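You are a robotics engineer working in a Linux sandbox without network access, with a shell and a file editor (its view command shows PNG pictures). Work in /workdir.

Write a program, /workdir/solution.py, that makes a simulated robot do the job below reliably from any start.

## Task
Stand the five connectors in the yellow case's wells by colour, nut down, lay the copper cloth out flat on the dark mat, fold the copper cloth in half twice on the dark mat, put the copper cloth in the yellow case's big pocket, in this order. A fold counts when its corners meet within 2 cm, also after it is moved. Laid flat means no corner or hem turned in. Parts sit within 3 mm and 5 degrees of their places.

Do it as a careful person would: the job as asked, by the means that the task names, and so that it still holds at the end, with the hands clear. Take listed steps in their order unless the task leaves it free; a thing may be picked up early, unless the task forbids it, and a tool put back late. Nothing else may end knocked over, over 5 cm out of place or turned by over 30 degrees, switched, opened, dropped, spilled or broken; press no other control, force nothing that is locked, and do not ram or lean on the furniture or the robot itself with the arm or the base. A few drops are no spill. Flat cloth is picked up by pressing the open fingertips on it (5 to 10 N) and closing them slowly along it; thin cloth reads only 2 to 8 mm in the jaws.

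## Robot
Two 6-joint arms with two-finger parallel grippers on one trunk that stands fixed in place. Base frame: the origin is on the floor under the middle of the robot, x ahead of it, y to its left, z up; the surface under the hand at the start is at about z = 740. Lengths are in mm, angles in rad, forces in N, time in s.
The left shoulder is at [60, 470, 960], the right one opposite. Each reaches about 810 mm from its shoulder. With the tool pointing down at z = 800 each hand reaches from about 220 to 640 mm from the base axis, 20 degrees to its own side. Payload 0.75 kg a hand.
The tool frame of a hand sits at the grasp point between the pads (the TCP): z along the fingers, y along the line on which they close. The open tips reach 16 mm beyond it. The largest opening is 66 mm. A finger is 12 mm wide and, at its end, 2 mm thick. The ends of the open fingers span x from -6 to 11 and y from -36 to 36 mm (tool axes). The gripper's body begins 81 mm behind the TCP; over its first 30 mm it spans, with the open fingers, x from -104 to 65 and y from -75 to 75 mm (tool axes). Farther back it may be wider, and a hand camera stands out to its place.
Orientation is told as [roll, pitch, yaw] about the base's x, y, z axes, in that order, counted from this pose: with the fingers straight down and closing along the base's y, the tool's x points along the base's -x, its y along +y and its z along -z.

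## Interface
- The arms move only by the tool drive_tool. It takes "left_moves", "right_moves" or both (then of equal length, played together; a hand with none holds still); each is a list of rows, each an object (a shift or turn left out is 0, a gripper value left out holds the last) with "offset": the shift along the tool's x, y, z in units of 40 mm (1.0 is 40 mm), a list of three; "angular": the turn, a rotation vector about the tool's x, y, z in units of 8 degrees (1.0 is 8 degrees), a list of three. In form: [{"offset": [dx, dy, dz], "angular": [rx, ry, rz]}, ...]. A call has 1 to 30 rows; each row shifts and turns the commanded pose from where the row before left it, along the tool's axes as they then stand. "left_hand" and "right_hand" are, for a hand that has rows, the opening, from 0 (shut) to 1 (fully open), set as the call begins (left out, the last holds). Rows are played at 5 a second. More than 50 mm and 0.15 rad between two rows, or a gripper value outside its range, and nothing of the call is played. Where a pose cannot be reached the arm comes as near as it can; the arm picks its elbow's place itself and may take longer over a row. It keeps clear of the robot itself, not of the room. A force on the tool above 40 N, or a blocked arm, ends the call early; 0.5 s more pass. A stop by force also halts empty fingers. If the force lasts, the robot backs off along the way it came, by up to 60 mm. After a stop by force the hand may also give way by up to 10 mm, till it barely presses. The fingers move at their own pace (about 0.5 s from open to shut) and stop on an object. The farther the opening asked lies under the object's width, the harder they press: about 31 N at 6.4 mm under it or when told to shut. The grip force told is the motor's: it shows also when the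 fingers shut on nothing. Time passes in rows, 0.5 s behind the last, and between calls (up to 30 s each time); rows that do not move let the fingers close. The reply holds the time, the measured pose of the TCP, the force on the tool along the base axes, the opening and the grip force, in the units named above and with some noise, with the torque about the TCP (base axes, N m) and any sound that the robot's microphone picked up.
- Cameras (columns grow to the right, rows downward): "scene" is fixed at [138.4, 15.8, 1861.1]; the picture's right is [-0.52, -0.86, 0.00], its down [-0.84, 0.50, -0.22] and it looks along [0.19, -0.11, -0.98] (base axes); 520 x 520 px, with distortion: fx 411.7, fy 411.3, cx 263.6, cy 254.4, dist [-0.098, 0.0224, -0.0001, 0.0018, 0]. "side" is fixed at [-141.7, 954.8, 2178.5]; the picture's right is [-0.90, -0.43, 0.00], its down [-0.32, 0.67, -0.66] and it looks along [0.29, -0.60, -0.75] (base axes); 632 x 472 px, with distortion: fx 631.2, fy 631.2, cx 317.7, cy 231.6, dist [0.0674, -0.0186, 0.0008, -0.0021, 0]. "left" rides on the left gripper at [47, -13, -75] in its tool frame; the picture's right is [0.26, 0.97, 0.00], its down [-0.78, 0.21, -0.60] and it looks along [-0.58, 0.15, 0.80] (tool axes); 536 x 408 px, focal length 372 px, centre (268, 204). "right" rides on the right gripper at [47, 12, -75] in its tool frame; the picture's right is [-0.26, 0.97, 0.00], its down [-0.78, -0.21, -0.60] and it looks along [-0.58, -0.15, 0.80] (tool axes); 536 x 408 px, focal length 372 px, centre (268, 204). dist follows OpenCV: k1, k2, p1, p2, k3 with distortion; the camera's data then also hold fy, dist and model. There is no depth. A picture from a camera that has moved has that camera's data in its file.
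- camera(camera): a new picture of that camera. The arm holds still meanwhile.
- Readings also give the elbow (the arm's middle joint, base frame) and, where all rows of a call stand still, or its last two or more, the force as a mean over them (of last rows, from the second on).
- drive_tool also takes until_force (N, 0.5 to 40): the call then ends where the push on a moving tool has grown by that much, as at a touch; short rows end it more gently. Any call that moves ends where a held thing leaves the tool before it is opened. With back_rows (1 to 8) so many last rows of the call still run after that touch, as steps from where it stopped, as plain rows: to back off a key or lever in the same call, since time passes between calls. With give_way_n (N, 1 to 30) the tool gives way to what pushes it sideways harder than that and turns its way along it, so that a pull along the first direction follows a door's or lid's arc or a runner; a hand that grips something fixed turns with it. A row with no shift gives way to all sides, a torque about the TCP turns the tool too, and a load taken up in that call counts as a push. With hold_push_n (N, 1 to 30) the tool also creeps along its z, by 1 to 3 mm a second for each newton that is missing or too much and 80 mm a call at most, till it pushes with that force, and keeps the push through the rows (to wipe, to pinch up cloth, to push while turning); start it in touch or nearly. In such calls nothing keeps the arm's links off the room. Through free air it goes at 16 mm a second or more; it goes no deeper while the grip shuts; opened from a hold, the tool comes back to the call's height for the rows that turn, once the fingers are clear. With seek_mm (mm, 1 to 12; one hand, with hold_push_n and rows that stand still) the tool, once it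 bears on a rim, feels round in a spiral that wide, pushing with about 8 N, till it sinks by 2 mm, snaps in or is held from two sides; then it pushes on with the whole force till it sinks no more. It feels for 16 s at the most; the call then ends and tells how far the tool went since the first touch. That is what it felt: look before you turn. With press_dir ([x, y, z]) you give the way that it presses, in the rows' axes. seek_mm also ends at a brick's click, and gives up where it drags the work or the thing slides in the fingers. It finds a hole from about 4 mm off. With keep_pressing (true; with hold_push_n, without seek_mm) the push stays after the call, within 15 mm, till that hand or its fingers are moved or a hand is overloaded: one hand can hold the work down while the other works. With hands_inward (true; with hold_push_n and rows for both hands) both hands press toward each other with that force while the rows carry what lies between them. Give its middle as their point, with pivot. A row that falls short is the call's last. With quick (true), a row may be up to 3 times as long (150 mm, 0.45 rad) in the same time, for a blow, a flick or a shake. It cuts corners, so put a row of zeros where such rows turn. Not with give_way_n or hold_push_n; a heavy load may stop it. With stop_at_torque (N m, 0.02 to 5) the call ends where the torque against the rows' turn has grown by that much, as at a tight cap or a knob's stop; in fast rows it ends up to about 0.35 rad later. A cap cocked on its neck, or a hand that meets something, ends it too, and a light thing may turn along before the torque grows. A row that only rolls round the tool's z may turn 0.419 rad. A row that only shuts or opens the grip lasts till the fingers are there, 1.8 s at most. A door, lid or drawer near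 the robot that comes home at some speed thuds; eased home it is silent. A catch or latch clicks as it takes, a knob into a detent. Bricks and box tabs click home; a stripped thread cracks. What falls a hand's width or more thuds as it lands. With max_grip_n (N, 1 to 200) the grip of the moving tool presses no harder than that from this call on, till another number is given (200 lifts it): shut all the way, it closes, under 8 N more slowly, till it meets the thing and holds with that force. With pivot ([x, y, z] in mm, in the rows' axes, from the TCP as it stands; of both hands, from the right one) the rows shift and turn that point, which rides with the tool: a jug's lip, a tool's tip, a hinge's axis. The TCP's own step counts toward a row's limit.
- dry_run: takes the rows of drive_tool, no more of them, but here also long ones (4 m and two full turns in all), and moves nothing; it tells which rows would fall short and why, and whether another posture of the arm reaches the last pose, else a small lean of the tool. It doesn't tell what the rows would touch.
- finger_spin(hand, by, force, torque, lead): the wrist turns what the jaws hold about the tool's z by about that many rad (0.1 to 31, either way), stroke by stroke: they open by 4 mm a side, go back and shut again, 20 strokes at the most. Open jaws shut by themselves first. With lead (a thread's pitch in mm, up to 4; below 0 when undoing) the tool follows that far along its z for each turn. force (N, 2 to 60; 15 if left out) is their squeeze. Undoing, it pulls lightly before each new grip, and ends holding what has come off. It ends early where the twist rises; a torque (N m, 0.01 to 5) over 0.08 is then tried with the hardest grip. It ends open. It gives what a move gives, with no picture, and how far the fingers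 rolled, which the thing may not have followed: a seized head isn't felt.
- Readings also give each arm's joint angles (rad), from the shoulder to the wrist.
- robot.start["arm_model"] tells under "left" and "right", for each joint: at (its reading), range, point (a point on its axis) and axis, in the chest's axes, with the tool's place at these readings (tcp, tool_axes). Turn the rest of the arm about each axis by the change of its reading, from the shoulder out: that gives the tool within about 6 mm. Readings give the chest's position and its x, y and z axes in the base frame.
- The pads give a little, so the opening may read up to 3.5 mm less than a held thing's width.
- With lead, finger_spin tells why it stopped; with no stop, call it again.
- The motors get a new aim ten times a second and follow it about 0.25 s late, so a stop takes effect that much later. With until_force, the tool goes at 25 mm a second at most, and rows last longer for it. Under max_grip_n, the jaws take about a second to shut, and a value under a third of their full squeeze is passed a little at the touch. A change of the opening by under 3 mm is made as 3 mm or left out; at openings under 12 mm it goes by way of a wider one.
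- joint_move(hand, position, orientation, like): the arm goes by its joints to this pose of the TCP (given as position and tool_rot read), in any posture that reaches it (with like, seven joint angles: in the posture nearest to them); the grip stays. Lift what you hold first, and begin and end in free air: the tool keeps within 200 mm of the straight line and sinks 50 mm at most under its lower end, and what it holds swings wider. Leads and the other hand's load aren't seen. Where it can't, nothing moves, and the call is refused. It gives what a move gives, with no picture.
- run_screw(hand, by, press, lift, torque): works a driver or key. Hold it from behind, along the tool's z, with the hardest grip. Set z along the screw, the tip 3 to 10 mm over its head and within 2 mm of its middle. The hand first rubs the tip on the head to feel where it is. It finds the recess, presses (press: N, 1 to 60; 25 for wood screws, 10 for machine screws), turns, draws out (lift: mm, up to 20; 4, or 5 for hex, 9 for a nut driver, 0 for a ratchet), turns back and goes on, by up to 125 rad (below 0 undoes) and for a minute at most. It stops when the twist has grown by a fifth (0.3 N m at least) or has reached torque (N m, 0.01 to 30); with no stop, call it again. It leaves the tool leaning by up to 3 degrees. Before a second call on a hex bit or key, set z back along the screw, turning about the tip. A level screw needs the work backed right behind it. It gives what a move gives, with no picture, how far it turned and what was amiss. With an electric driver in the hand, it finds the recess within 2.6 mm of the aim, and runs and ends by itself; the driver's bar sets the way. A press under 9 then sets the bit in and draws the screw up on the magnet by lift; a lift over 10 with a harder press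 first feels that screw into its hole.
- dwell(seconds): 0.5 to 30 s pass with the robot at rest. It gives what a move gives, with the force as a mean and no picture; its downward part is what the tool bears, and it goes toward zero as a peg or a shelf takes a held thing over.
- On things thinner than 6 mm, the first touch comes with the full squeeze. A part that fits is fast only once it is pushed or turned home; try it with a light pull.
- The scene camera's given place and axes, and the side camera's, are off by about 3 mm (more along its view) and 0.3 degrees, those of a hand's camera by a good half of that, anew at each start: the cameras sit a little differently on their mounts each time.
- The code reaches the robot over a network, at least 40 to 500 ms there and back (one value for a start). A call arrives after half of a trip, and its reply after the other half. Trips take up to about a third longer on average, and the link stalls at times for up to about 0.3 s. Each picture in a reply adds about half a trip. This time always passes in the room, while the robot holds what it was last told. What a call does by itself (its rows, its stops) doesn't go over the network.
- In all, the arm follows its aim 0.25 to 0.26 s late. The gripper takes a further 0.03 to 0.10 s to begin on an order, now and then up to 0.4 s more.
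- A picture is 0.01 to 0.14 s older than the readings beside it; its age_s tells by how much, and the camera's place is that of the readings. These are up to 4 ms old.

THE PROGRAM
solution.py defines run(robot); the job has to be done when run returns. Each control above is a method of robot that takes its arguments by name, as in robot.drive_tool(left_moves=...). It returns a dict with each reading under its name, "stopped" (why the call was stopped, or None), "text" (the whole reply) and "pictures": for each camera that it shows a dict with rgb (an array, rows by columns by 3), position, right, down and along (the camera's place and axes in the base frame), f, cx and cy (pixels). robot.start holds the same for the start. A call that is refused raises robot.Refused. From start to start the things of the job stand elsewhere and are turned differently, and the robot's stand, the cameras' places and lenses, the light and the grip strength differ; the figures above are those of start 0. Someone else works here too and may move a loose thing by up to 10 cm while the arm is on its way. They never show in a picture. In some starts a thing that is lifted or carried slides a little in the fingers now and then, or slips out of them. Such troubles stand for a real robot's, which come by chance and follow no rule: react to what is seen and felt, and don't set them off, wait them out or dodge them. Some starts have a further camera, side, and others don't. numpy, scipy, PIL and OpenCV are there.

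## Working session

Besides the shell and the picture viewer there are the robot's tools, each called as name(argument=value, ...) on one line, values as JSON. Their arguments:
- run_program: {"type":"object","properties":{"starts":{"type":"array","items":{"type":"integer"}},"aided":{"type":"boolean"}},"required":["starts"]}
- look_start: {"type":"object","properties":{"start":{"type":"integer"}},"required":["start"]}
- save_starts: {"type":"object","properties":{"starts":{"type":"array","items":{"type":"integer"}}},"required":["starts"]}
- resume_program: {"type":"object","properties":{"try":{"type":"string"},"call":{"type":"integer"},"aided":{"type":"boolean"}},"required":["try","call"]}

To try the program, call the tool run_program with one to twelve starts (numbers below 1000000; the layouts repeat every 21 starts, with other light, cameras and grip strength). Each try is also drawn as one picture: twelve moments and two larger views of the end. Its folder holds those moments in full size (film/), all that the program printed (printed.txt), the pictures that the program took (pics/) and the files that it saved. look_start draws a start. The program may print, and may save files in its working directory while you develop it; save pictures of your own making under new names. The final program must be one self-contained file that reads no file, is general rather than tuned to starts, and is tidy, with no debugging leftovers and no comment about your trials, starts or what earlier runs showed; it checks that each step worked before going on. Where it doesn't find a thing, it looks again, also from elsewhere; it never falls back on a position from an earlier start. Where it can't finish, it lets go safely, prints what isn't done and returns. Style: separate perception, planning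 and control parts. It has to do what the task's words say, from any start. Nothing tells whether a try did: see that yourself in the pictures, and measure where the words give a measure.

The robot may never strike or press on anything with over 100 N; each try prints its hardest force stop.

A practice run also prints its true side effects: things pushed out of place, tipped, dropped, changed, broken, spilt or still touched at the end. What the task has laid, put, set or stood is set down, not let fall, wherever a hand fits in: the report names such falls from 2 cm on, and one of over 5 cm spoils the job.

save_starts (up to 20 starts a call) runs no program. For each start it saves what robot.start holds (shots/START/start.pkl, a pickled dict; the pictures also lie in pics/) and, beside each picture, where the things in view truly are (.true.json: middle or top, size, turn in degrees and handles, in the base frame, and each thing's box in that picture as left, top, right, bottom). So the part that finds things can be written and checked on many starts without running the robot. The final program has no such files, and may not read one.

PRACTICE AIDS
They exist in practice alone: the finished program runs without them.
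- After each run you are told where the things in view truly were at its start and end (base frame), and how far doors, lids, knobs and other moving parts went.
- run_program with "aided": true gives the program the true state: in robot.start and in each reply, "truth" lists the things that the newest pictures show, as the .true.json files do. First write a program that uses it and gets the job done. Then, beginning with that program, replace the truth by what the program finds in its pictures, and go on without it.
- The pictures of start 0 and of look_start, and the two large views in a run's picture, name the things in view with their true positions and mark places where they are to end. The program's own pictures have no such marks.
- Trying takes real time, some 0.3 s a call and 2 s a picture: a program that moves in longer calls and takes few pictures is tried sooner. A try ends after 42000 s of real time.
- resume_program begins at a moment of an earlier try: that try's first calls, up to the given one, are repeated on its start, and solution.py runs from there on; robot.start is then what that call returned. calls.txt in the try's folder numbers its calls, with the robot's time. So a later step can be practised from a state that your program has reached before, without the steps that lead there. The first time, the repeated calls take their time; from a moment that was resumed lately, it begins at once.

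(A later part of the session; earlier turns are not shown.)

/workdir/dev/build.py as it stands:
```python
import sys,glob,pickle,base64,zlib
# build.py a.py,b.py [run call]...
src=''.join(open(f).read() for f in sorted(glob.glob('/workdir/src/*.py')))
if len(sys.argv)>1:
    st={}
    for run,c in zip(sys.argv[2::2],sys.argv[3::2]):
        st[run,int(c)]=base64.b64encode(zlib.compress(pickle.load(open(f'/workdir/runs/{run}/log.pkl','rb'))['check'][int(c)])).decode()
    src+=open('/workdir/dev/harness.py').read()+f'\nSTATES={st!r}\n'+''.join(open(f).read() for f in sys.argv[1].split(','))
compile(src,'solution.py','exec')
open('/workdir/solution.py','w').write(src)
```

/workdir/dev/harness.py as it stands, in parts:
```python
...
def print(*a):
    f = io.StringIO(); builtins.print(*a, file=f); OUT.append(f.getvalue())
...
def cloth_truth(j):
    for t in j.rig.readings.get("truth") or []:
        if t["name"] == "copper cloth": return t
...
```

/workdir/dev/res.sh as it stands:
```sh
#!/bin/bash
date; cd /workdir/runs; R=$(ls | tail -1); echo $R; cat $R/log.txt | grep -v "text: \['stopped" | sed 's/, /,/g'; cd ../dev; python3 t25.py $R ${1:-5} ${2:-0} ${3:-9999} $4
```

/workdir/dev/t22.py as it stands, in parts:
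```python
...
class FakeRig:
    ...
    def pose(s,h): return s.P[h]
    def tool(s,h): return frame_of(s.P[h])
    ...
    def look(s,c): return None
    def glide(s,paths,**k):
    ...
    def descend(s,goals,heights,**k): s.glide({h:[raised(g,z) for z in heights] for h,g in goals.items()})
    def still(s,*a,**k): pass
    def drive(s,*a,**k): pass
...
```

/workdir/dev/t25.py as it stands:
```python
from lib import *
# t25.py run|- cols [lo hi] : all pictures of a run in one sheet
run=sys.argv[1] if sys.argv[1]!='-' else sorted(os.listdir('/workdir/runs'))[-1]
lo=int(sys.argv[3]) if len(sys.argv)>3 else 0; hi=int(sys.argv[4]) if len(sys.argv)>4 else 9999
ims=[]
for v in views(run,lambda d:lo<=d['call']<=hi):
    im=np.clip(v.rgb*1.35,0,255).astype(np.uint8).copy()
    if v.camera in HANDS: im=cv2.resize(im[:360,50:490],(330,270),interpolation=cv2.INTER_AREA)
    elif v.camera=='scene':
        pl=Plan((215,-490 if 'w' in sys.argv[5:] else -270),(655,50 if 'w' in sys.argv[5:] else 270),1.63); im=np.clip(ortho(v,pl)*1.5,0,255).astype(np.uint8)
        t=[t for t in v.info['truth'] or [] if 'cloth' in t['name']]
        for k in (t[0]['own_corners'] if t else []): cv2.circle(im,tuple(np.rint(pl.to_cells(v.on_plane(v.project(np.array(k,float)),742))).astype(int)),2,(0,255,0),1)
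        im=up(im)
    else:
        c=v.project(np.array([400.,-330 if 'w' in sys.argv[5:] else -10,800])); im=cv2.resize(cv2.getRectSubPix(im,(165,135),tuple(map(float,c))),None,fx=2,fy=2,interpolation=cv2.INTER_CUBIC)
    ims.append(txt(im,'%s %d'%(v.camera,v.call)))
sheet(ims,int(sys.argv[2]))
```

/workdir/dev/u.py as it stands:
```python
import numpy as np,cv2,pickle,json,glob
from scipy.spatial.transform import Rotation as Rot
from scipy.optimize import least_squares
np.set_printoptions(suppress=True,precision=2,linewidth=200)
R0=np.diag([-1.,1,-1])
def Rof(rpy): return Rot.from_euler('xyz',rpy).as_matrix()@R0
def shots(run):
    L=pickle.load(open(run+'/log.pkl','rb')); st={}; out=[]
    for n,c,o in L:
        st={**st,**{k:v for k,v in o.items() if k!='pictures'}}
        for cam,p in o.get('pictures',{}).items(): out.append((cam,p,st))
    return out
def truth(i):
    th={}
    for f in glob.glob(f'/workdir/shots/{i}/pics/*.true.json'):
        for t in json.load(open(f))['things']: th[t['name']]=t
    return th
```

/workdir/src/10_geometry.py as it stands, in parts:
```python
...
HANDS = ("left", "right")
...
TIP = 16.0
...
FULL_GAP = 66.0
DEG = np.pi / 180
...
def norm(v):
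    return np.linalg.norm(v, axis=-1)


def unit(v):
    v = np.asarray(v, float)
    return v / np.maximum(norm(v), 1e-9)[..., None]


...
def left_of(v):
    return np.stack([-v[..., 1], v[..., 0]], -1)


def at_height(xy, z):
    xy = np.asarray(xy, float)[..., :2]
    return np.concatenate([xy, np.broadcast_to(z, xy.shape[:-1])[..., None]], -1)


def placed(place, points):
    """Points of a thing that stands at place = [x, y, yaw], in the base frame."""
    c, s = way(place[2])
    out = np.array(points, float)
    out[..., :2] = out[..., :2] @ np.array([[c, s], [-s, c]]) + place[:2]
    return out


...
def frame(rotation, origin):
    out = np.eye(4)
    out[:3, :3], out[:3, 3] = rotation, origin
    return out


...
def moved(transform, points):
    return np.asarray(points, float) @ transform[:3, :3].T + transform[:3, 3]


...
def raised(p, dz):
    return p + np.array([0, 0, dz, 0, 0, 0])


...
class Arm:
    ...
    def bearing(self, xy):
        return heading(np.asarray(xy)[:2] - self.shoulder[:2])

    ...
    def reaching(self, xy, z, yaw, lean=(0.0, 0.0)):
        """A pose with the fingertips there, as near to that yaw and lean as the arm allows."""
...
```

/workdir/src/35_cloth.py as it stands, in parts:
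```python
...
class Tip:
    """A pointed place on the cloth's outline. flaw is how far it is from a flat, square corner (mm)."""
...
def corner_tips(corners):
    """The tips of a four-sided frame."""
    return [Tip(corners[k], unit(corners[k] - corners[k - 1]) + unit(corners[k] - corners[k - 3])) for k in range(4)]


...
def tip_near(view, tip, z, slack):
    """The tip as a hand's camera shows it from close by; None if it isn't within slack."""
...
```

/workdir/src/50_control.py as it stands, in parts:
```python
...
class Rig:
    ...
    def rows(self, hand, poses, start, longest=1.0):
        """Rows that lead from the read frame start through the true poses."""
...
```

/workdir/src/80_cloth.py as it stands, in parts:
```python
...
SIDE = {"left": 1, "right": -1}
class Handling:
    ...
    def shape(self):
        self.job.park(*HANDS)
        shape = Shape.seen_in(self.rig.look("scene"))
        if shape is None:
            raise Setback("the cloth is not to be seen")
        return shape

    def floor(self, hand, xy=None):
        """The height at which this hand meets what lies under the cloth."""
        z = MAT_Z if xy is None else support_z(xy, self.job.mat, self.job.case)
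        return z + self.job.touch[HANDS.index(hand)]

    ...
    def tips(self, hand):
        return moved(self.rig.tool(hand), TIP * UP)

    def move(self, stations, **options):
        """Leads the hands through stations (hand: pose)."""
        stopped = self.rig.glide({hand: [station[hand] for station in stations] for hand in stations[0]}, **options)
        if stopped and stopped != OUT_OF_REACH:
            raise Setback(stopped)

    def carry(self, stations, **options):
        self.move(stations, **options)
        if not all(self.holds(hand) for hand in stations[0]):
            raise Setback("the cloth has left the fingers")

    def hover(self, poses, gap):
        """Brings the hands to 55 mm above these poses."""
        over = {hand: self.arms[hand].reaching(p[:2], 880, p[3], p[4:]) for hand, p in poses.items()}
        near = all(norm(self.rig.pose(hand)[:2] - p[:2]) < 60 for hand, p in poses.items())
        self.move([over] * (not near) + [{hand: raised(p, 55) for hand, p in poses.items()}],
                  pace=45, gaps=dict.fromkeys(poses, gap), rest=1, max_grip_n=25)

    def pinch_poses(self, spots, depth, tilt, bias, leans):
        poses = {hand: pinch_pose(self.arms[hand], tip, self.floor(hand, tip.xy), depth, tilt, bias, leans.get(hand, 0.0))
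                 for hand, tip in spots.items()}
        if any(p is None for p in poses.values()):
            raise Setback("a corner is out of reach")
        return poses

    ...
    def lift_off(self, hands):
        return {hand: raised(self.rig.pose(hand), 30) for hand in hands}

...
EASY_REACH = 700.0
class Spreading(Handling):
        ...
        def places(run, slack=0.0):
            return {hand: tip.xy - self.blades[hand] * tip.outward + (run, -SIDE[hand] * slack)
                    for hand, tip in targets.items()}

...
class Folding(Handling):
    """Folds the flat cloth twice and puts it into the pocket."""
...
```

View /workdir/pics/a.png

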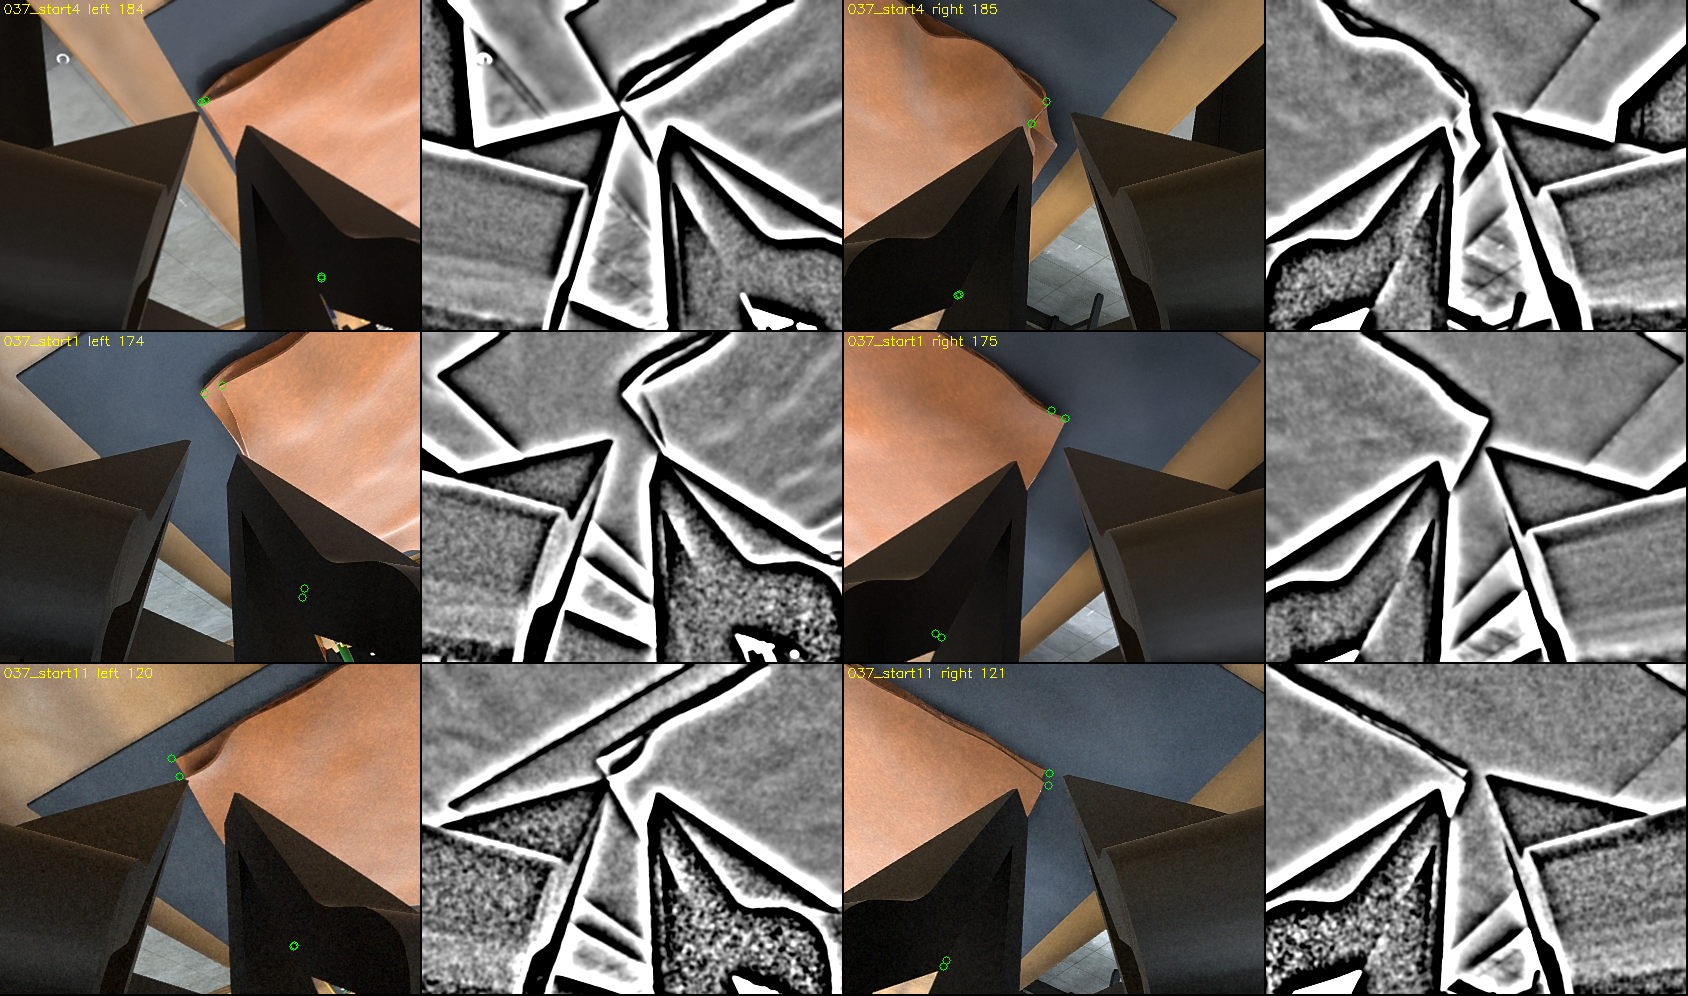

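```bash
cd /workdir/dev; cat > x4.py <<'E'

def corners_now(job):
    t=cloth_truth(job)
    return np.array(t['own_corners'],float) if t else None
def I(a): return str(np.rint(a).astype(int).tolist()).replace(' ','')
def trace(self,tag,hands=HANDS,allc=False):
    c=None
    for h in hands:
        self.rig.look(h); c2=corners_now(self.job); c=c if c2 is None else c2
    if c is None: print('   [%d] %s no truth'%(NCALL[0],tag)); return
    out=[]
    for h in hands:
        T=self.rig.tool(h); d=norm(c-self.tips(h)); k=np.argsort(d)
        o=self.spots[h].outward; s=np.sign(T[:2,1]@o); g=self.rig.gap(h)
        f=[moved(T,np.array([0,sg*s*g/2,TIP])) for sg in (-1,1)]
        rel=lambda p:I([(p[:2]-self.spots[h].xy)@o,(p[:2]-self.spots[h].xy)@left_of(o),p[2]-742])
        out.append('%s g%.1f in%s out%s tip %s'%(h[0],g,rel(f[0]),rel(f[1]),' '.join('%d%s'%(j,rel(c[j])) for j in sorted(k) if d[j]<75)))
    print('   [%d] %s t%.0f'%(NCALL[0],tag,self.rig.readings['clock']),' | '.join(out),I(c) if allc else '')
    return c
def down(F,spots,depth,tilt,gap,push,refine=True,leans={}):
    rig=F.rig; F.spots=spots
    F.hover(F.pinch_poses(spots,depth,tilt,0,leans),FULL_GAP)
    if refine:
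        for h in spots: spots[h]=tip_near(rig.look(h),spots[h],744,30) or spots[h]
    poses=F.pinch_poses(spots,depth,tilt,0,leans)
    rig.descend({hand: p - np.r_[11 * p[4:], 0, 0, 0, 0] for hand, p in poses.items()}, [36, 22, 10], gaps=dict.fromkeys(poses, gap))
    rig.still(poses,5,hold_push_n=push)
    for h,p in poses.items(): F.yaws[h]=p[3]
    return poses
E
cat > e19.py <<'E'
def experiment(job):
    F=Folding(job); shape=F.shape(); rig=job.rig
    nr,fr,fl,nl=corner_tips(shape.frame())
    side={'left':Tip((fl.xy+nl.xy)/2,(0,1)),'right':Tip((fr.xy+nr.xy)/2,(0,-1))}
    for spots,depth,gap,tilt,refine in (({'left':nl,'right':nr},32,44,0,True),({'left':fl,'right':fr},14,44,1.5,True),(side,32,44,0,False)):
        down(F,spots,depth,tilt*DEG,gap,8,refine); trace(F,'down')
        rig.still(HANDS,12,gaps=dict.fromkeys(HANDS,0),hold_push_n=8,max_grip_n=5); trace(F,'slow')
        rig.still(HANDS,3,gaps=dict.fromkeys(HANDS,0),max_grip_n=25)
        F.move([F.lift_off(HANDS)],pace=15); trace(F,'up')
        rig.still(HANDS,2,gaps=dict.fromkeys(HANDS,30)); F.move([F.lift_off(HANDS)],pace=15); trace(F,'open')
E
python3 build.py x4.py,e19.py 037_start11 92
```

```text
(no output)
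```

resume_program(try="037_start11", call=92, aided=true)

```text
start 11: the program ran to its end; ended at 247 s after 15 calls; force stops 0; side effects: shield cloth is still touched; picture: runs/041_start11/film.png
truly, at the start (base frame, mm): red attenuator middle [337.0, -535.0, 768.0], turned -47.0 degrees; orange attenuator middle [242.0, -434.0, 768.0], turned 10.0 degrees; blue attenuator middle [241.0, -276.0, 768.0], turned -82.0 degrees; white finned load middle [252.0, -501.0, 769.0], turned -94.0 degrees; green stub aerial middle [251.0, -336.0, 780.0], turned -102.0 degrees; copper cloth middle [482.0, 247.0, 759.0], its own corners [[527.0, 341.0, 746.0], [482.0, 265.0, 741.0], [417.0, 141.0, 743.0], [543.0, 295.0, 741.0]], 22% lying open; dark mat top [430.0, -30.0, 742.0], turned -90.0 degrees; yellow case's big pocket top [465.0, -375.0, 744.0], turned -90.0 degrees; yellow case middle [435.0, -375.0, 757.0], turned -90.0 degrees
truly, at the end (base frame, mm): red attenuator middle [337.0, -535.0, 768.0], turned -47.0 degrees; orange attenuator middle [242.0, -434.0, 768.0], turned 10.0 degrees; blue attenuator middle [241.0, -276.0, 768.0], turned -82.0 degrees; white finned load middle [252.0, -501.0, 769.0], turned -94.0 degrees; green stub aerial middle [251.0, -336.0, 780.0], turned -102.0 degrees; copper cloth middle [437.0, -6.0, 745.0], its own corners [[599.0, 153.0, 747.0], [293.0, 134.0, 743.0], [275.0, -163.0, 747.0], [595.0, -167.0, 744.0]], 98% lying open; dark mat top [430.0, -30.0, 742.0], turned -90.0 degrees; yellow case's big pocket top [465.0, -375.0, 744.0], turned -90.0 degrees; yellow case middle [435.0, -375.0, 757.0], turned -90.0 degrees
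EXCEPTION
```

```bash
cd /workdir/dev; ./res.sh 6 96 9999
```

```text
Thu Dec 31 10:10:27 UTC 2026
041_start11
resumed ('037_start11',92) 218.6 219.0
   [102] down t236 l g44.4 in[-56,0,3] out[-12,0,3] tip 1[8,1,1] | r g44.6 in[-56,-1,2] out[-12,-1,1] tip 2[1,-1,0] 
   [105] slow t243 l g31.4 in[-50,1,3] out[-19,1,3] tip 1[8,1,1] | r g26.2 in[-45,-2,1] out[-18,-2,1] tip 2[-5,-2,0] 
  [107] stopped: stopped in row 2 (right hand): the held thing left the tool; the commanded pose is now the measured one
Traceback (most recent call last):
  File "solution.py",line 1825,in run
    experiment(job)
  File "solution.py",line 1871,in experiment
    F.move([F.lift_off(HANDS)],pace=15); trace(F,'up')
  File "solution.py",line 1507,in move
    raise Setback(stopped)
<run_path>.Setback: stopped in row 2 (right hand): the held thing left the tool; the commanded pose is now the measured one
```

View /workdir/pics/a.png

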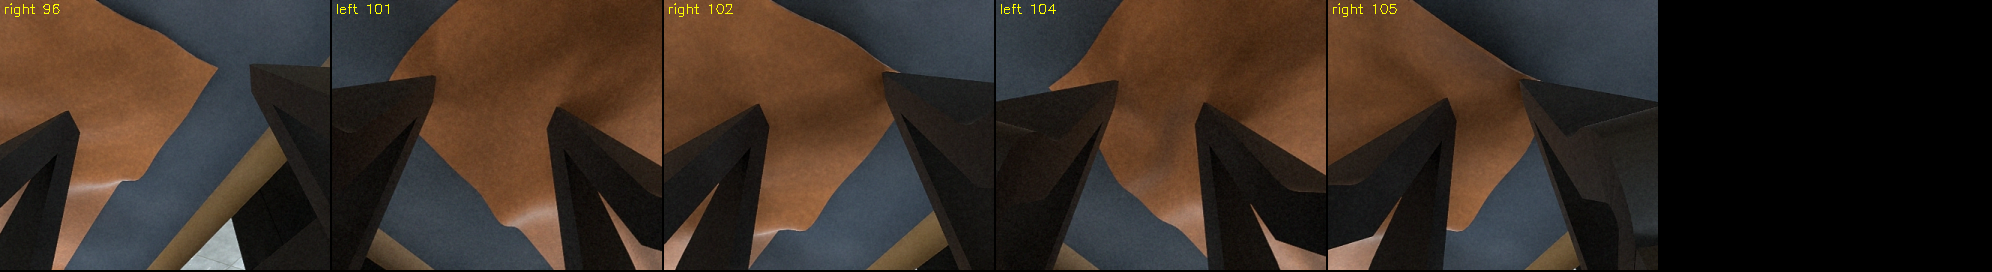

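```bash
cd /workdir/dev; cat > e19.py <<'E'
def experiment(job):
    F=Folding(job); shape=F.shape(); rig=job.rig
    nr,fr,fl,nl=corner_tips(shape.frame())
    side={'left':Tip((fl.xy+nl.xy)/2,(0,1)),'right':Tip((fr.xy+nr.xy)/2,(0,-1))}
    for spots,depth,gap,tilt,refine in (({'left':nl,'right':nr},36,56,0,True),({'left':fl,'right':fr},17,50,1.5,True),(side,36,56,0,False)):
        down(F,spots,depth,tilt*DEG,gap,5,refine); trace(F,'down')
        rig.still(HANDS,20,gaps=dict.fromkeys(HANDS,0),hold_push_n=5,max_grip_n=7.8); trace(F,'slow')
        rig.still(HANDS,6,gaps=dict.fromkeys(HANDS,0),hold_push_n=5,max_grip_n=25)
        rig.glide({h:[raised(rig.pose(h),30)] for h in HANDS},pace=15); trace(F,'up')
        rig.still(HANDS,2,gaps=dict.fromkeys(HANDS,30)); rig.glide({h:[raised(rig.pose(h),30)] for h in HANDS},pace=15); trace(F,'open')
E
python3 build.py x4.py,e19.py 037_start11 92
```

```text
(no output)
```

resume_program(try="037_start11", call=92, aided=true)

```text
start 11: the program ran to its end; ended at 326 s after 59 calls; force stops 0; side effects: none; picture: runs/042_start11/film.png
truly, at the start (base frame, mm): red attenuator middle [337.0, -535.0, 768.0], turned -47.0 degrees; orange attenuator middle [242.0, -434.0, 768.0], turned 10.0 degrees; blue attenuator middle [241.0, -276.0, 768.0], turned -82.0 degrees; white finned load middle [252.0, -501.0, 769.0], turned -94.0 degrees; green stub aerial middle [251.0, -336.0, 780.0], turned -102.0 degrees; copper cloth middle [482.0, 247.0, 759.0], its own corners [[527.0, 341.0, 746.0], [482.0, 265.0, 741.0], [417.0, 141.0, 743.0], [543.0, 295.0, 741.0]], 22% lying open; dark mat top [430.0, -30.0, 742.0], turned -90.0 degrees; yellow case's big pocket top [465.0, -375.0, 744.0],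 turned -90.0 degrees; yellow case middle [435.0, -375.0, 757.0], turned -90.0 degrees
truly, at the end (base frame, mm): red attenuator middle [337.0, -535.0, 768.0], turned -47.0 degrees; orange attenuator middle [242.0, -434.0, 768.0], turned 10.0 degrees; blue attenuator middle [241.0, -276.0, 768.0], turned -82.0 degrees; white finned load middle [252.0, -501.0, 769.0], turned -94.0 degrees; green stub aerial middle [251.0, -336.0, 780.0], turned -102.0 degrees; copper cloth middle [423.0, -7.0, 746.0], its own corners [[581.0, 146.0, 745.0], [301.0, 128.0, 743.0], [267.0, -161.0, 747.0], [556.0, -165.0, 752.0]], 88% lying open; dark mat top [430.0, -30.0, 742.0], turned -90.0 degrees; yellow case's big pocket top [465.0, -375.0, 744.0], turned -90.0 degrees; yellow case middle [435.0, -375.0, 757.0], turned -90.0 degrees; leaflet middle [787.0, -1.0, 873.0], turned -86.0 degrees
```

```bash
cd /workdir/dev; ./res.sh 6 99 9999
```

```text
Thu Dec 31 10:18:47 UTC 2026
042_start11
resumed ('037_start11',92) 218.6 219.0
   [102] down t235 l g55.9 in[-67,0,3] out[-11,0,3] tip 1[7,0,1] | r g56.2 in[-64,0,2] out[-8,0,1] tip 2[2,-1,0] 
   [105] slow t246 l g3.1 in[-40,3,3] out[-37,3,3] tip 1[-13,3,1] | r g2.6 in[-38,-3,1] out[-36,-3,1] tip 2[-23,-2,1] 
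   [109] up t251 l g2.6 in[-36,5,19] out[-34,5,19] tip 1[-18,7,1] | r g2.4 in[-37,-5,22] out[-34,-5,22] tip 2[-28,-3,13] 
   [113] open t256 l g29.8 in[-43,3,35] out[-14,3,37] tip 1[-13,6,1] | r g30.2 in[-45,-3,42] out[-15,-3,43] tip 2[5,-9,2] 
   [122] down t271 l g49.7 in[-40,-5,6] out[9,-5,5] tip 0[2,6,1] | r g49.9 in[-42,3,1] out[8,3,0] tip 3[-3,1,2] 
   [125] slow t282 l g1.9 in[-31,-10,6] out[-29,-10,6] tip 0[-28,-6,14] | r g2.9 in[-31,6,1] out[-28,6,1] tip 3[-31,1,9] 
   [129] up t287 l g1.9 in[-26,-3,14] out[-24,-3,14] tip 0[-22,0,23] | r g2.4 in[-28,-2,8] out[-26,-2,8] tip 3[-28,-7,17] 
   [133] open t292 l g30.0 in[-35,5,25] out[-5,5,24] tip 0[-1,1,6] | r g30.5 in[-35,-7,26] out[-5,-7,24] tip 3[-9,-3,8] 
   [140] down t304 l g56.2 in[-64,-1,4] out[-7,-1,4] tip  | r g56.2 in[-64,1,1] out[-8,1,1] tip  
   [143] slow t315 l g2.6 in[-46,4,4] out[-43,4,4] tip  | r g2.4 in[-45,-1,1] out[-42,-1,1] tip  
   [147] up t320 l g2.6 in[-44,11,15] out[-41,11,15] tip  | r g2.2 in[-45,-9,13] out[-43,-9,13] tip  
   [151] open t324 l g29.5 in[-44,11,28] out[-14,11,29] tip  | r g30.2 in[-47,-11,26] out[-16,-11,27] tip  
```

View /workdir/pics/a.png

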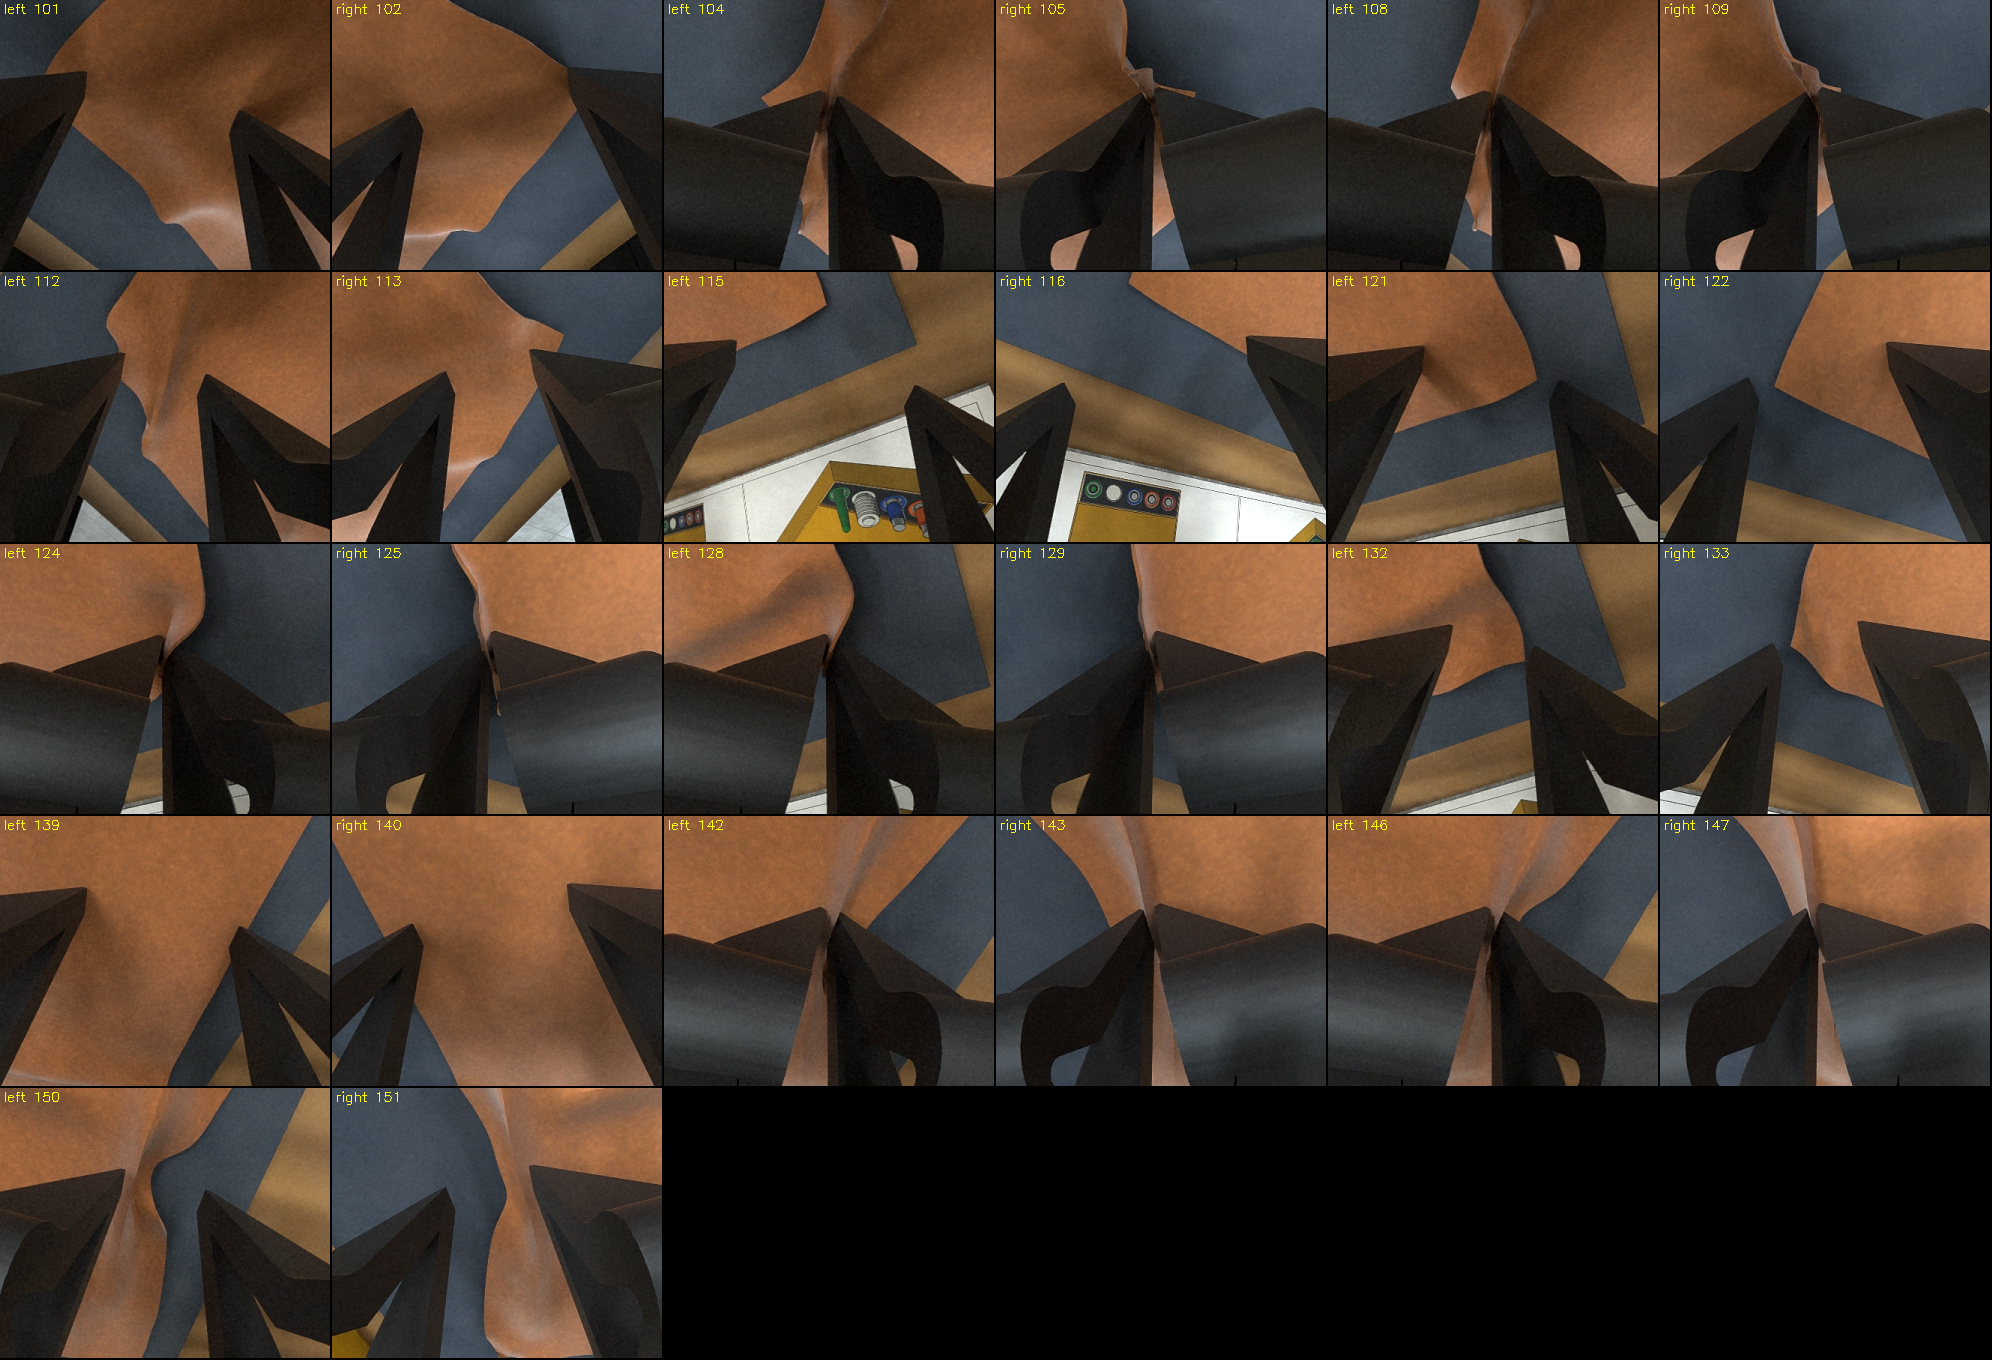

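```bash
cd /workdir/dev; cat >> x4.py <<'E'
def rot2(a,v): return placed(np.r_[0,0,a],v)
def shut(F,hands,push,speed,follow=1.0,delay=0):
    rig=F.rig; rows={}; n=int(max(rig.gap(h) for h in hands)/speed*5)+6
    for h in hands:
        inward=-np.sign(rig.tool(h)[:2,1]@F.spots[h].outward)
        run=np.clip((np.arange(n+1)-delay)*speed/10,0,(rig.gap(h)-3)/2)*follow
        rows[h]=[np.r_[0,0,0,0,inward*d,0] for d in np.diff(run)]
    rig.drive(rows,gaps=dict.fromkeys(hands,0),hold_push_n=push,max_grip_n=7.8)
    g=[rig.gap(h) for h in hands]
    rig.still(hands,3,gaps=dict.fromkeys(hands,0),hold_push_n=push,max_grip_n=25)
    print('   gaps',g,[rig.gap(h) for h in hands])
def carry_over(self, targets, turns, leans=None, lead=None, taut=10, h0=13):
    starts = {hand: self.tips(hand)[:2] for hand in targets}
    ends = {hand: tip.xy - self.blades[hand] * tip.outward for hand, tip in targets.items()}
    hem=unit(ends['left']-ends['right']); apart=norm(starts['left']-starts['right'])+taut
    print('   apart %.0f planned %.0f'%(apart,norm(ends['left']-ends['right'])))
    mid=ends[lead]-SIDE[lead]*hem*apart/2 if lead else (ends['left']+ends['right'])/2
    ends={h:mid+SIDE[h]*hem*apart/2 for h in HANDS}
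    wide={h:starts[h]+SIDE[h]*hem*taut/2 for h in HANDS}
    span = np.mean([norm(ends[hand] - starts[hand]) for hand in targets])
    lean0={h:self.rig.pose(h)[4:] for h in HANDS}
    def lean(share):
        if leans: return leans
        return {h:rot2(turns[h]*min(1,1.3*share),lean0[h])-0.4*min(1,1.3*share)*targets[h].outward for h in HANDS}
    def station(share, height):
        return self.station({hand: wide[hand] + share * (ends[hand] - wide[hand]) for hand in targets},
                            height, {hand: turns[hand] * min(1.0, 1.3 * share) for hand in targets}, lean(share))
    self.carry([station(s,r*span+4) for s,r in ((0.03, 0.05),(0.25, 0.27),(0.5, 0.42))], pace=16)
    self.carry([station(s,r*span+4) for s,r in ((0.72, 0.30),(0.9, 0.16),(0.99,0.10))], pace=16)
    self.spots=targets
    low=station(1,h0)
    self.rig.descend(low,[14,6,0])
    trace(self,'low')
    self.rig.still(HANDS,2,gaps=dict.fromkeys(HANDS,13))
    def out(run,height):
        o={}
        for h in HANDS:
            d=targets[h].outward
            r=np.clip(EASY_REACH+10 - norm(ends[h] - self.arms[h].shoulder[:2]), 0, run)
            o.update(self.station({h:ends[h]+r*d},height,turns,lean(1)))
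        return o
    self.rig.descend(out(12,h0),[0]); self.rig.descend(out(26,h0),[0])
    self.move([out(42,h0+3),out(50,h0+50)],pace=10,gaps=dict.fromkeys(HANDS,13))
    self.rig.still(HANDS,1,gaps=dict.fromkeys(HANDS,66))
    return trace(self,'away')
def nudge(F,places,shifts,push=3,pace=1.5):
    rig=F.rig; P={h:F.arms[h].reaching(xy,F.floor(h)+3,F.arms[h].bearing(xy)) for h,xy in places.items()}
    F.hover(P,0); rig.descend(P,[25,10]); rig.still(P,4,hold_push_n=push); trace(F,'pressed',list(P))
    n=int(max(norm(s) for s in shifts.values())/pace)+1
    rig.drive({h:[np.r_[0,0,0,rig.tool(h)[:3,:3].T@at_height(shifts[h],0.)/n]]*n+[np.zeros(6)]*2 for h in P},hold_push_n=push); trace(F,'dragged',list(P))
    rig.glide({h:[raised(rig.pose(h),20),raised(rig.pose(h),55)] for h in P},pace=12); rig.still(P,1,gaps=dict.fromkeys(P,66))
    return trace(F,'lifted',list(P))
E
cat > e20.py <<'E'
def experiment(job):
    F=Folding(job); shape=F.shape(); rig=job.rig
    rig.still(['left'],2,gaps={'left':60},max_grip_n=25); t0=rig.readings['clock']; o=[]
    rig.still(['left'],2,gaps={'left':0},max_grip_n=7.8); o.append((rig.readings['clock']-t0,rig.gap('left')))
    for k in range(5): rig.still(['left'],1); o.append((rig.readings['clock']-t0,rig.gap('left')))
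    print(np.round(o,1).tolist())
    speed=(o[0][1]-o[2][1])/(o[2][0]-o[0][0]) if o[2][1]>3 else 20; print('speed',speed)
    nr,fr,fl,nl=corner_tips(shape.frame())
    down(F,{'left':fl,'right':fr},11,1.5*DEG,34,5); trace(F,'down',allc=True)
    shut(F,HANDS,5,max(speed,8)); trace(F,'shut',allc=True)
    F.blades={h:22 for h in HANDS}
    c=carry_over(F,{'left':nl,'right':nr},{'left':-1.5,'right':1.5})
    for k in range(2):
        top={'left':c[0,:2],'right':c[3,:2]}; low={'left':c[1,:2],'right':c[2,:2]}
        want={h:low[h]-top[h]+((10,0) if k==0 else (0,0)) for h in HANDS}; print('want',{h:I(w) for h,w in want.items()})
        c=nudge(F,{h:top[h]-38*F.spots[h].outward for h in HANDS},want)
    print(I(c)); F.shape()
E
python3 build.py x4.py,e20.py 037_start11 92
```

```text
(no output)
```

resume_program(try="037_start11", call=92, aided=true)

```text
start 11: the program ran to its end; ended at 258 s after 22 calls; force stops 0; side effects: shield cloth is still touched; picture: runs/043_start11/film.png
truly, at the start (base frame, mm): red attenuator middle [337.0, -535.0, 768.0], turned -47.0 degrees; orange attenuator middle [242.0, -434.0, 768.0], turned 10.0 degrees; blue attenuator middle [241.0, -276.0, 768.0], turned -82.0 degrees; white finned load middle [252.0, -501.0, 769.0], turned -94.0 degrees; green stub aerial middle [251.0, -336.0, 780.0], turned -102.0 degrees; copper cloth middle [482.0, 247.0, 759.0], its own corners [[527.0, 341.0, 746.0], [482.0, 265.0, 741.0], [417.0, 141.0, 743.0], [543.0, 295.0, 741.0]], 22% lying open; dark mat top [430.0, -30.0, 742.0], turned -90.0 degrees; yellow case's big pocket top [465.0, -375.0, 744.0], turned -90.0 degrees; yellow case middle [435.0, -375.0, 757.0], turned -90.0 degrees
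truly, at the end (base frame, mm): red attenuator middle [337.0, -535.0, 768.0], turned -47.0 degrees; orange attenuator middle [242.0, -434.0, 768.0], turned 10.0 degrees; blue attenuator middle [241.0, -276.0, 768.0], turned -82.0 degrees; white finned load middle [252.0, -501.0, 769.0], turned -94.0 degrees; green stub aerial middle [251.0, -336.0, 780.0], turned -102.0 degrees; copper cloth middle [416.0, -18.0, 759.0], its own corners [[590.0, 80.0, 743.0], [289.0, 136.0, 743.0], [273.0, -166.0, 744.0], [435.0, -149.0, 866.0]], 70% lying open; dark mat top [430.0, -30.0, 742.0], turned -90.0 degrees; yellow case's big pocket top [465.0, -375.0, 744.0], turned -90.0 degrees; yellow case middle [435.0, -375.0, 757.0], turned -90.0 degrees; leaflet middle [787.0, -1.0, 873.0], turned -86.0 degrees
EXCEPTION
```

```bash
cd /workdir/dev; ./res.sh 6 105 9999
```

```text
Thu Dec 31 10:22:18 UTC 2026
043_start11
resumed ('037_start11',92) 218.6 219.0
[[4.9,0.0],[6.0,0.0],[7.2,0.0],[8.3,0.0],[9.5,0.0],[10.6,0.0]]
speed 20
   [109] down t246 l g33.8 in[-27,-10,15] out[6,-10,14] tip 0[2,5,2] | r g33.8 in[-28,5,2] out[5,5,1] tip 3[-2,1,2] [[606,154,744],[289,136,743],[273,-166,744],[596,-167,744]]
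   gaps [0.0,2.6] [0.0,2.2]
   [113] shut t252 l g0.0 in[-22,-17,7] out[-22,-17,7] tip 0[1,2,1] | r g2.2 in[-26,7,2] out[-24,7,2] tip 3[-27,7,12] [[608,151,743],[289,136,743],[273,-166,745],[583,-145,754]]
   apart 278 planned 283
Traceback (most recent call last):
  File "solution.py",line 1825,in run
    experiment(job)
  File "solution.py",line 1926,in experiment
    c=carry_over(F,{'left':nl,'right':nr},{'left':-1.5,'right':1.5})
  File "solution.py",line 1890,in carry_over
    self.carry([station(s,r*span+4) for s,r in ((0.03,0.05),(0.25,0.27),(0.5,0.42))],pace=16)
  File "solution.py",line 1512,in carry
    raise Setback("the cloth has left the fingers")
<run_path>.Setback: the cloth has left the fingers
```

View /workdir/pics/a.png

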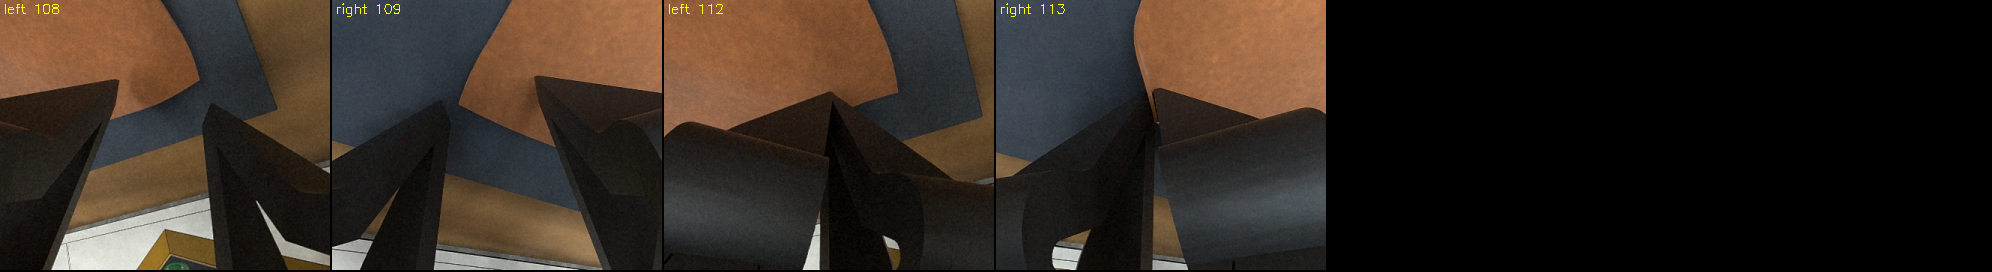

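```bash
cd /workdir/dev; cat > t28.py <<'E'
from lib import *
run=sys.argv[1]; C=pickle.load(open('/workdir/runs/'+run+'/log.pkl','rb'))['check']
for k in range(int(sys.argv[2]),int(sys.argv[3])+1):
    r=pickle.loads(C[k])['rig']['readings']; print(k,r['clock'],*[(r[h+'_position'],r[h+'_wrist_force'],r[h+'_finger_gap']) for h in HANDS])
E
python3 t28.py 043_start11 101 113; python3 t28.py 042_start11 116 124; tail -n 22 ../runs/043_start11/calls.txt | cut -c1-200
```

```text
101 237.1 ([608.8, 165.4, 803.1], [-4.7, 2.8, 1.0], 65.8) ([588.5, -172.7, 803.0], [-5.9, -2.3, 0.0], 65.8)
102 237.1 ([608.8, 165.4, 803.1], [-4.7, 2.8, 1.0], 65.8) ([588.5, -172.7, 803.0], [-5.9, -2.3, 0.0], 65.8)
103 237.1 ([608.8, 165.4, 803.1], [-4.7, 2.8, 1.0], 65.8) ([588.5, -172.7, 803.0], [-5.9, -2.3, 0.0], 65.8)
104 240.6 ([600.1, 153.9, 775.9], [5.6, -2.8, -1.3], 33.8) ([592.9, -164.9, 796.1], [-1.3, -1.1, 0.2], 33.8)
105 242.2 ([598.8, 146.8, 775.6], [3.5, -2.5, -0.6], 33.8) ([592.6, -161.9, 785.0], [0.7, 0.4, 0.0], 33.8)
106 243.8 ([599.3, 142.7, 772.0], [3.3, -2.0, -1.5], 33.8) ([591.8, -160.4, 775.2], [1.0, 1.0, 1.3], 33.8)
107 245.7 ([604.1, 140.2, 769.3], [-5.0, 1.9, 1.1], 33.8) ([591.2, -160.5, 761.4], [-7.4, -4.6, 6.3], 33.8)
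108 245.7 ([604.1, 140.2, 769.3], [-5.0, 1.9, 1.1], 33.8) ([591.2, -160.5, 761.4], [-7.4, -4.6, 6.3], 33.8)
109 245.7 ([604.1, 140.2, 769.3], [-5.0, 1.9, 1.1], 33.8) ([591.2, -160.5, 761.4], [-7.4, -4.6, 6.3], 33.8)
110 250.9 ([600.1, 126.9, 762.1], [-6.1, 3.9, 5.3], 0.0) ([583.2, -149.7, 762.2], [-1.6, -1.4, 3.4], 2.6)
111 252.5 ([600.2, 126.8, 762.1], [-1.4, 2.8, 6.9], 0.0) ([583.3, -149.7, 762.2], [-3.1, -2.3, 4.9], 2.2)
112 252.5 ([600.2, 126.8, 762.1], [-1.4, 2.8, 6.9], 0.0) ([583.3, -149.7, 762.2], [-3.1, -2.3, 4.9], 2.2)
113 252.5 ([600.2, 126.8, 762.1], [-1.4, 2.8, 6.9], 0.0) ([583.3, -149.7, 762.2], [-3.1, -2.3, 4.9], 2.2)
116 261.6 ([598.7, 145.5, 812.0], [-4.4, 2.8, 1.9], 65.8) ([587.5, -159.8, 815.1], [-4.1, -1.5, 0.7], 66.0)
117 265.3 ([587.5, 129.6, 797.1], [-2.4, 1.3, 1.2], 49.7) ([572.1, -160.2, 799.8], [-3.1, -2.3, 0.9], 49.9)
118 267.2 ([584.6, 131.0, 780.1], [0.7, -0.3, 1.2], 49.7) ([570.7, -159.8, 784.5], [1.5, 0.1, 0.4], 49.9)
119 268.8 ([584.6, 129.5, 772.7], [0.5, -0.6, 1.0], 49.7) ([568.4, -160.7, 769.7], [-2.0, -1.3, 0.6], 49.9)
120 270.8 ([584.7, 129.2, 760.4], [-7.8, 4.3, 7.2], 49.7) ([568.7, -160.3, 760.4], [-8.6, -5.5, 8.4], 49.9)
121 270.8 ([584.7, 129.2, 760.4], [-7.8, 4.3, 7.2], 49.7) ([568.7, -160.3, 760.4], [-8.6, -5.5, 8.4], 49.9)
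122 270.8 ([584.7, 129.2, 760.4], [-7.8, 4.3, 7.2], 49.7) ([568.7, -160.3, 760.4], [-8.6, -5.5, 8.4], 49.9)
123 282.1 ([578.0, 116.1, 760.8], [-6.4, 3.7, 5.0], 1.9) ([563.1, -149.3, 761.0], [-4.3, -0.2, 5.3], 2.9)
124 282.1 ([578.0, 116.1, 760.8], [-6.4, 3.7, 5.0], 1.9) ([563.1, -149.3, 761.0], [-4.3, -0.2, 5.3], 2.9)
93 219.7 s camera
94 221.7 s drive_tool
95 226.6 s drive_tool
96 227.7 s drive_tool
97 228.9 s drive_tool
98 230.0 s drive_tool
99 231.2 s drive_tool
100 232.3 s drive_tool
101 237.1 s drive_tool
102 237.5 s camera
103 238.3 s camera
104 240.6 s drive_tool
105 242.2 s drive_tool
106 243.8 s drive_tool
107 245.7 s drive_tool
108 246.1 s camera
109 246.9 s camera
110 250.9 s drive_tool
111 252.5 s drive_tool
112 252.9 s camera
113 253.7 s camera
114 257.9 s drive_tool
```

```bash
cd /workdir/dev; cat >> x4.py <<'E'
def down(F,spots,depth,tilt,gap,push,refine=True,leans={},bias=0):
    rig=F.rig; F.spots=spots
    poses=F.pinch_poses(spots,depth,tilt,bias,leans)
    F.hover(poses,FULL_GAP)
    def again(slack):
        for h in spots:
            seen=tip_near(rig.look(h),spots[h],744,slack) if refine else None
            if seen:
                print('     seen',h[0],I(seen.xy-spots[h].xy)); poses[h][:2]+=seen.xy-spots[h].xy; spots[h]=seen
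    again(30)
    rig.descend(poses, [36, 22, 13], gaps=dict.fromkeys(poses, gap))
    again(12)
    for k in range(4):
        miss={h:(rig.pose(h)-p)[:3] for h,p in poses.items()}
        print('     miss',{h[0]:I(m) for h,m in miss.items()})
        if k and max(norm(m[:2]) for m in miss.values())<2.5: break
        rig.descend(poses,[10-k])
    rig.descend(poses,[3,-2])
    rig.still(poses,5,hold_push_n=push)
    print('     touch',{h[0]:I((rig.pose(h)-p)[:3]) for h,p in poses.items()})
    for h,p in poses.items(): F.yaws[h]=p[3]
    return poses
E
python3 - <<'E'
s=open('e20.py').read()
a=s.index("    rig.still(['left'],2,gaps={'left':60}"); b=s.index("    nr,fr,fl,nl")
s=s[:a]+'''    rig.still(['left'],2,gaps={'left':60},max_grip_n=25); t0=rig.readings['clock']; o=[]
    mv={'left':[np.r_[0,0,0,0,0,1.]]*2}
    rig.drive(mv,gaps={'left':0},max_grip_n=7.8); o.append((rig.readings['clock']-t0,rig.gap('left')))
    for k in range(2): rig.drive(mv); o.append((rig.readings['clock']-t0,rig.gap('left')))
    print(np.round(o,2).tolist()); speed=15
'''+s[b:]
open('e20.py','w').write(s)
E
python3 build.py x4.py,e20.py 037_start11 92
```

```text
(no output)
```

resume_program(try="037_start11", call=92, aided=true)

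```text
start 11: the program ran to its end; ended at 336 s after 67 calls; force stops 0; side effects: none; picture: runs/044_start11/film.png
truly, at the start (base frame, mm): red attenuator middle [337.0, -535.0, 768.0], turned -47.0 degrees; orange attenuator middle [242.0, -434.0, 768.0], turned 10.0 degrees; blue attenuator middle [241.0, -276.0, 768.0], turned -82.0 degrees; white finned load middle [252.0, -501.0, 769.0], turned -94.0 degrees; green stub aerial middle [251.0, -336.0, 780.0], turned -102.0 degrees; copper cloth middle [482.0, 247.0, 759.0], its own corners [[527.0, 341.0, 746.0], [482.0, 265.0, 741.0], [417.0, 141.0, 743.0], [543.0, 295.0, 741.0]], 22% lying open; dark mat top [430.0, -30.0, 742.0], turned -90.0 degrees; yellow case's big pocket top [465.0, -375.0, 744.0], turned -90.0 degrees; yellow case middle [435.0, -375.0, 757.0], turned -90.0 degrees
truly, at the end (base frame, mm): red attenuator middle [337.0, -535.0, 768.0], turned -47.0 degrees; orange attenuator middle [242.0, -434.0, 768.0], turned 10.0 degrees; blue attenuator middle [241.0, -276.0, 768.0], turned -82.0 degrees; white finned load middle [252.0, -501.0, 769.0], turned -94.0 degrees; green stub aerial middle [251.0, -336.0, 780.0], turned -102.0 degrees; copper cloth middle [360.0, -10.0, 748.0], its own corners [[282.0, 135.0, 760.0], [292.0, 135.0, 743.0], [347.0, -169.0, 761.0], [305.0, -169.0, 748.0]], 45% lying open; dark mat top [430.0, -30.0, 742.0], turned -90.0 degrees; yellow case's big pocket top [465.0, -375.0, 744.0], turned -90.0 degrees
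```

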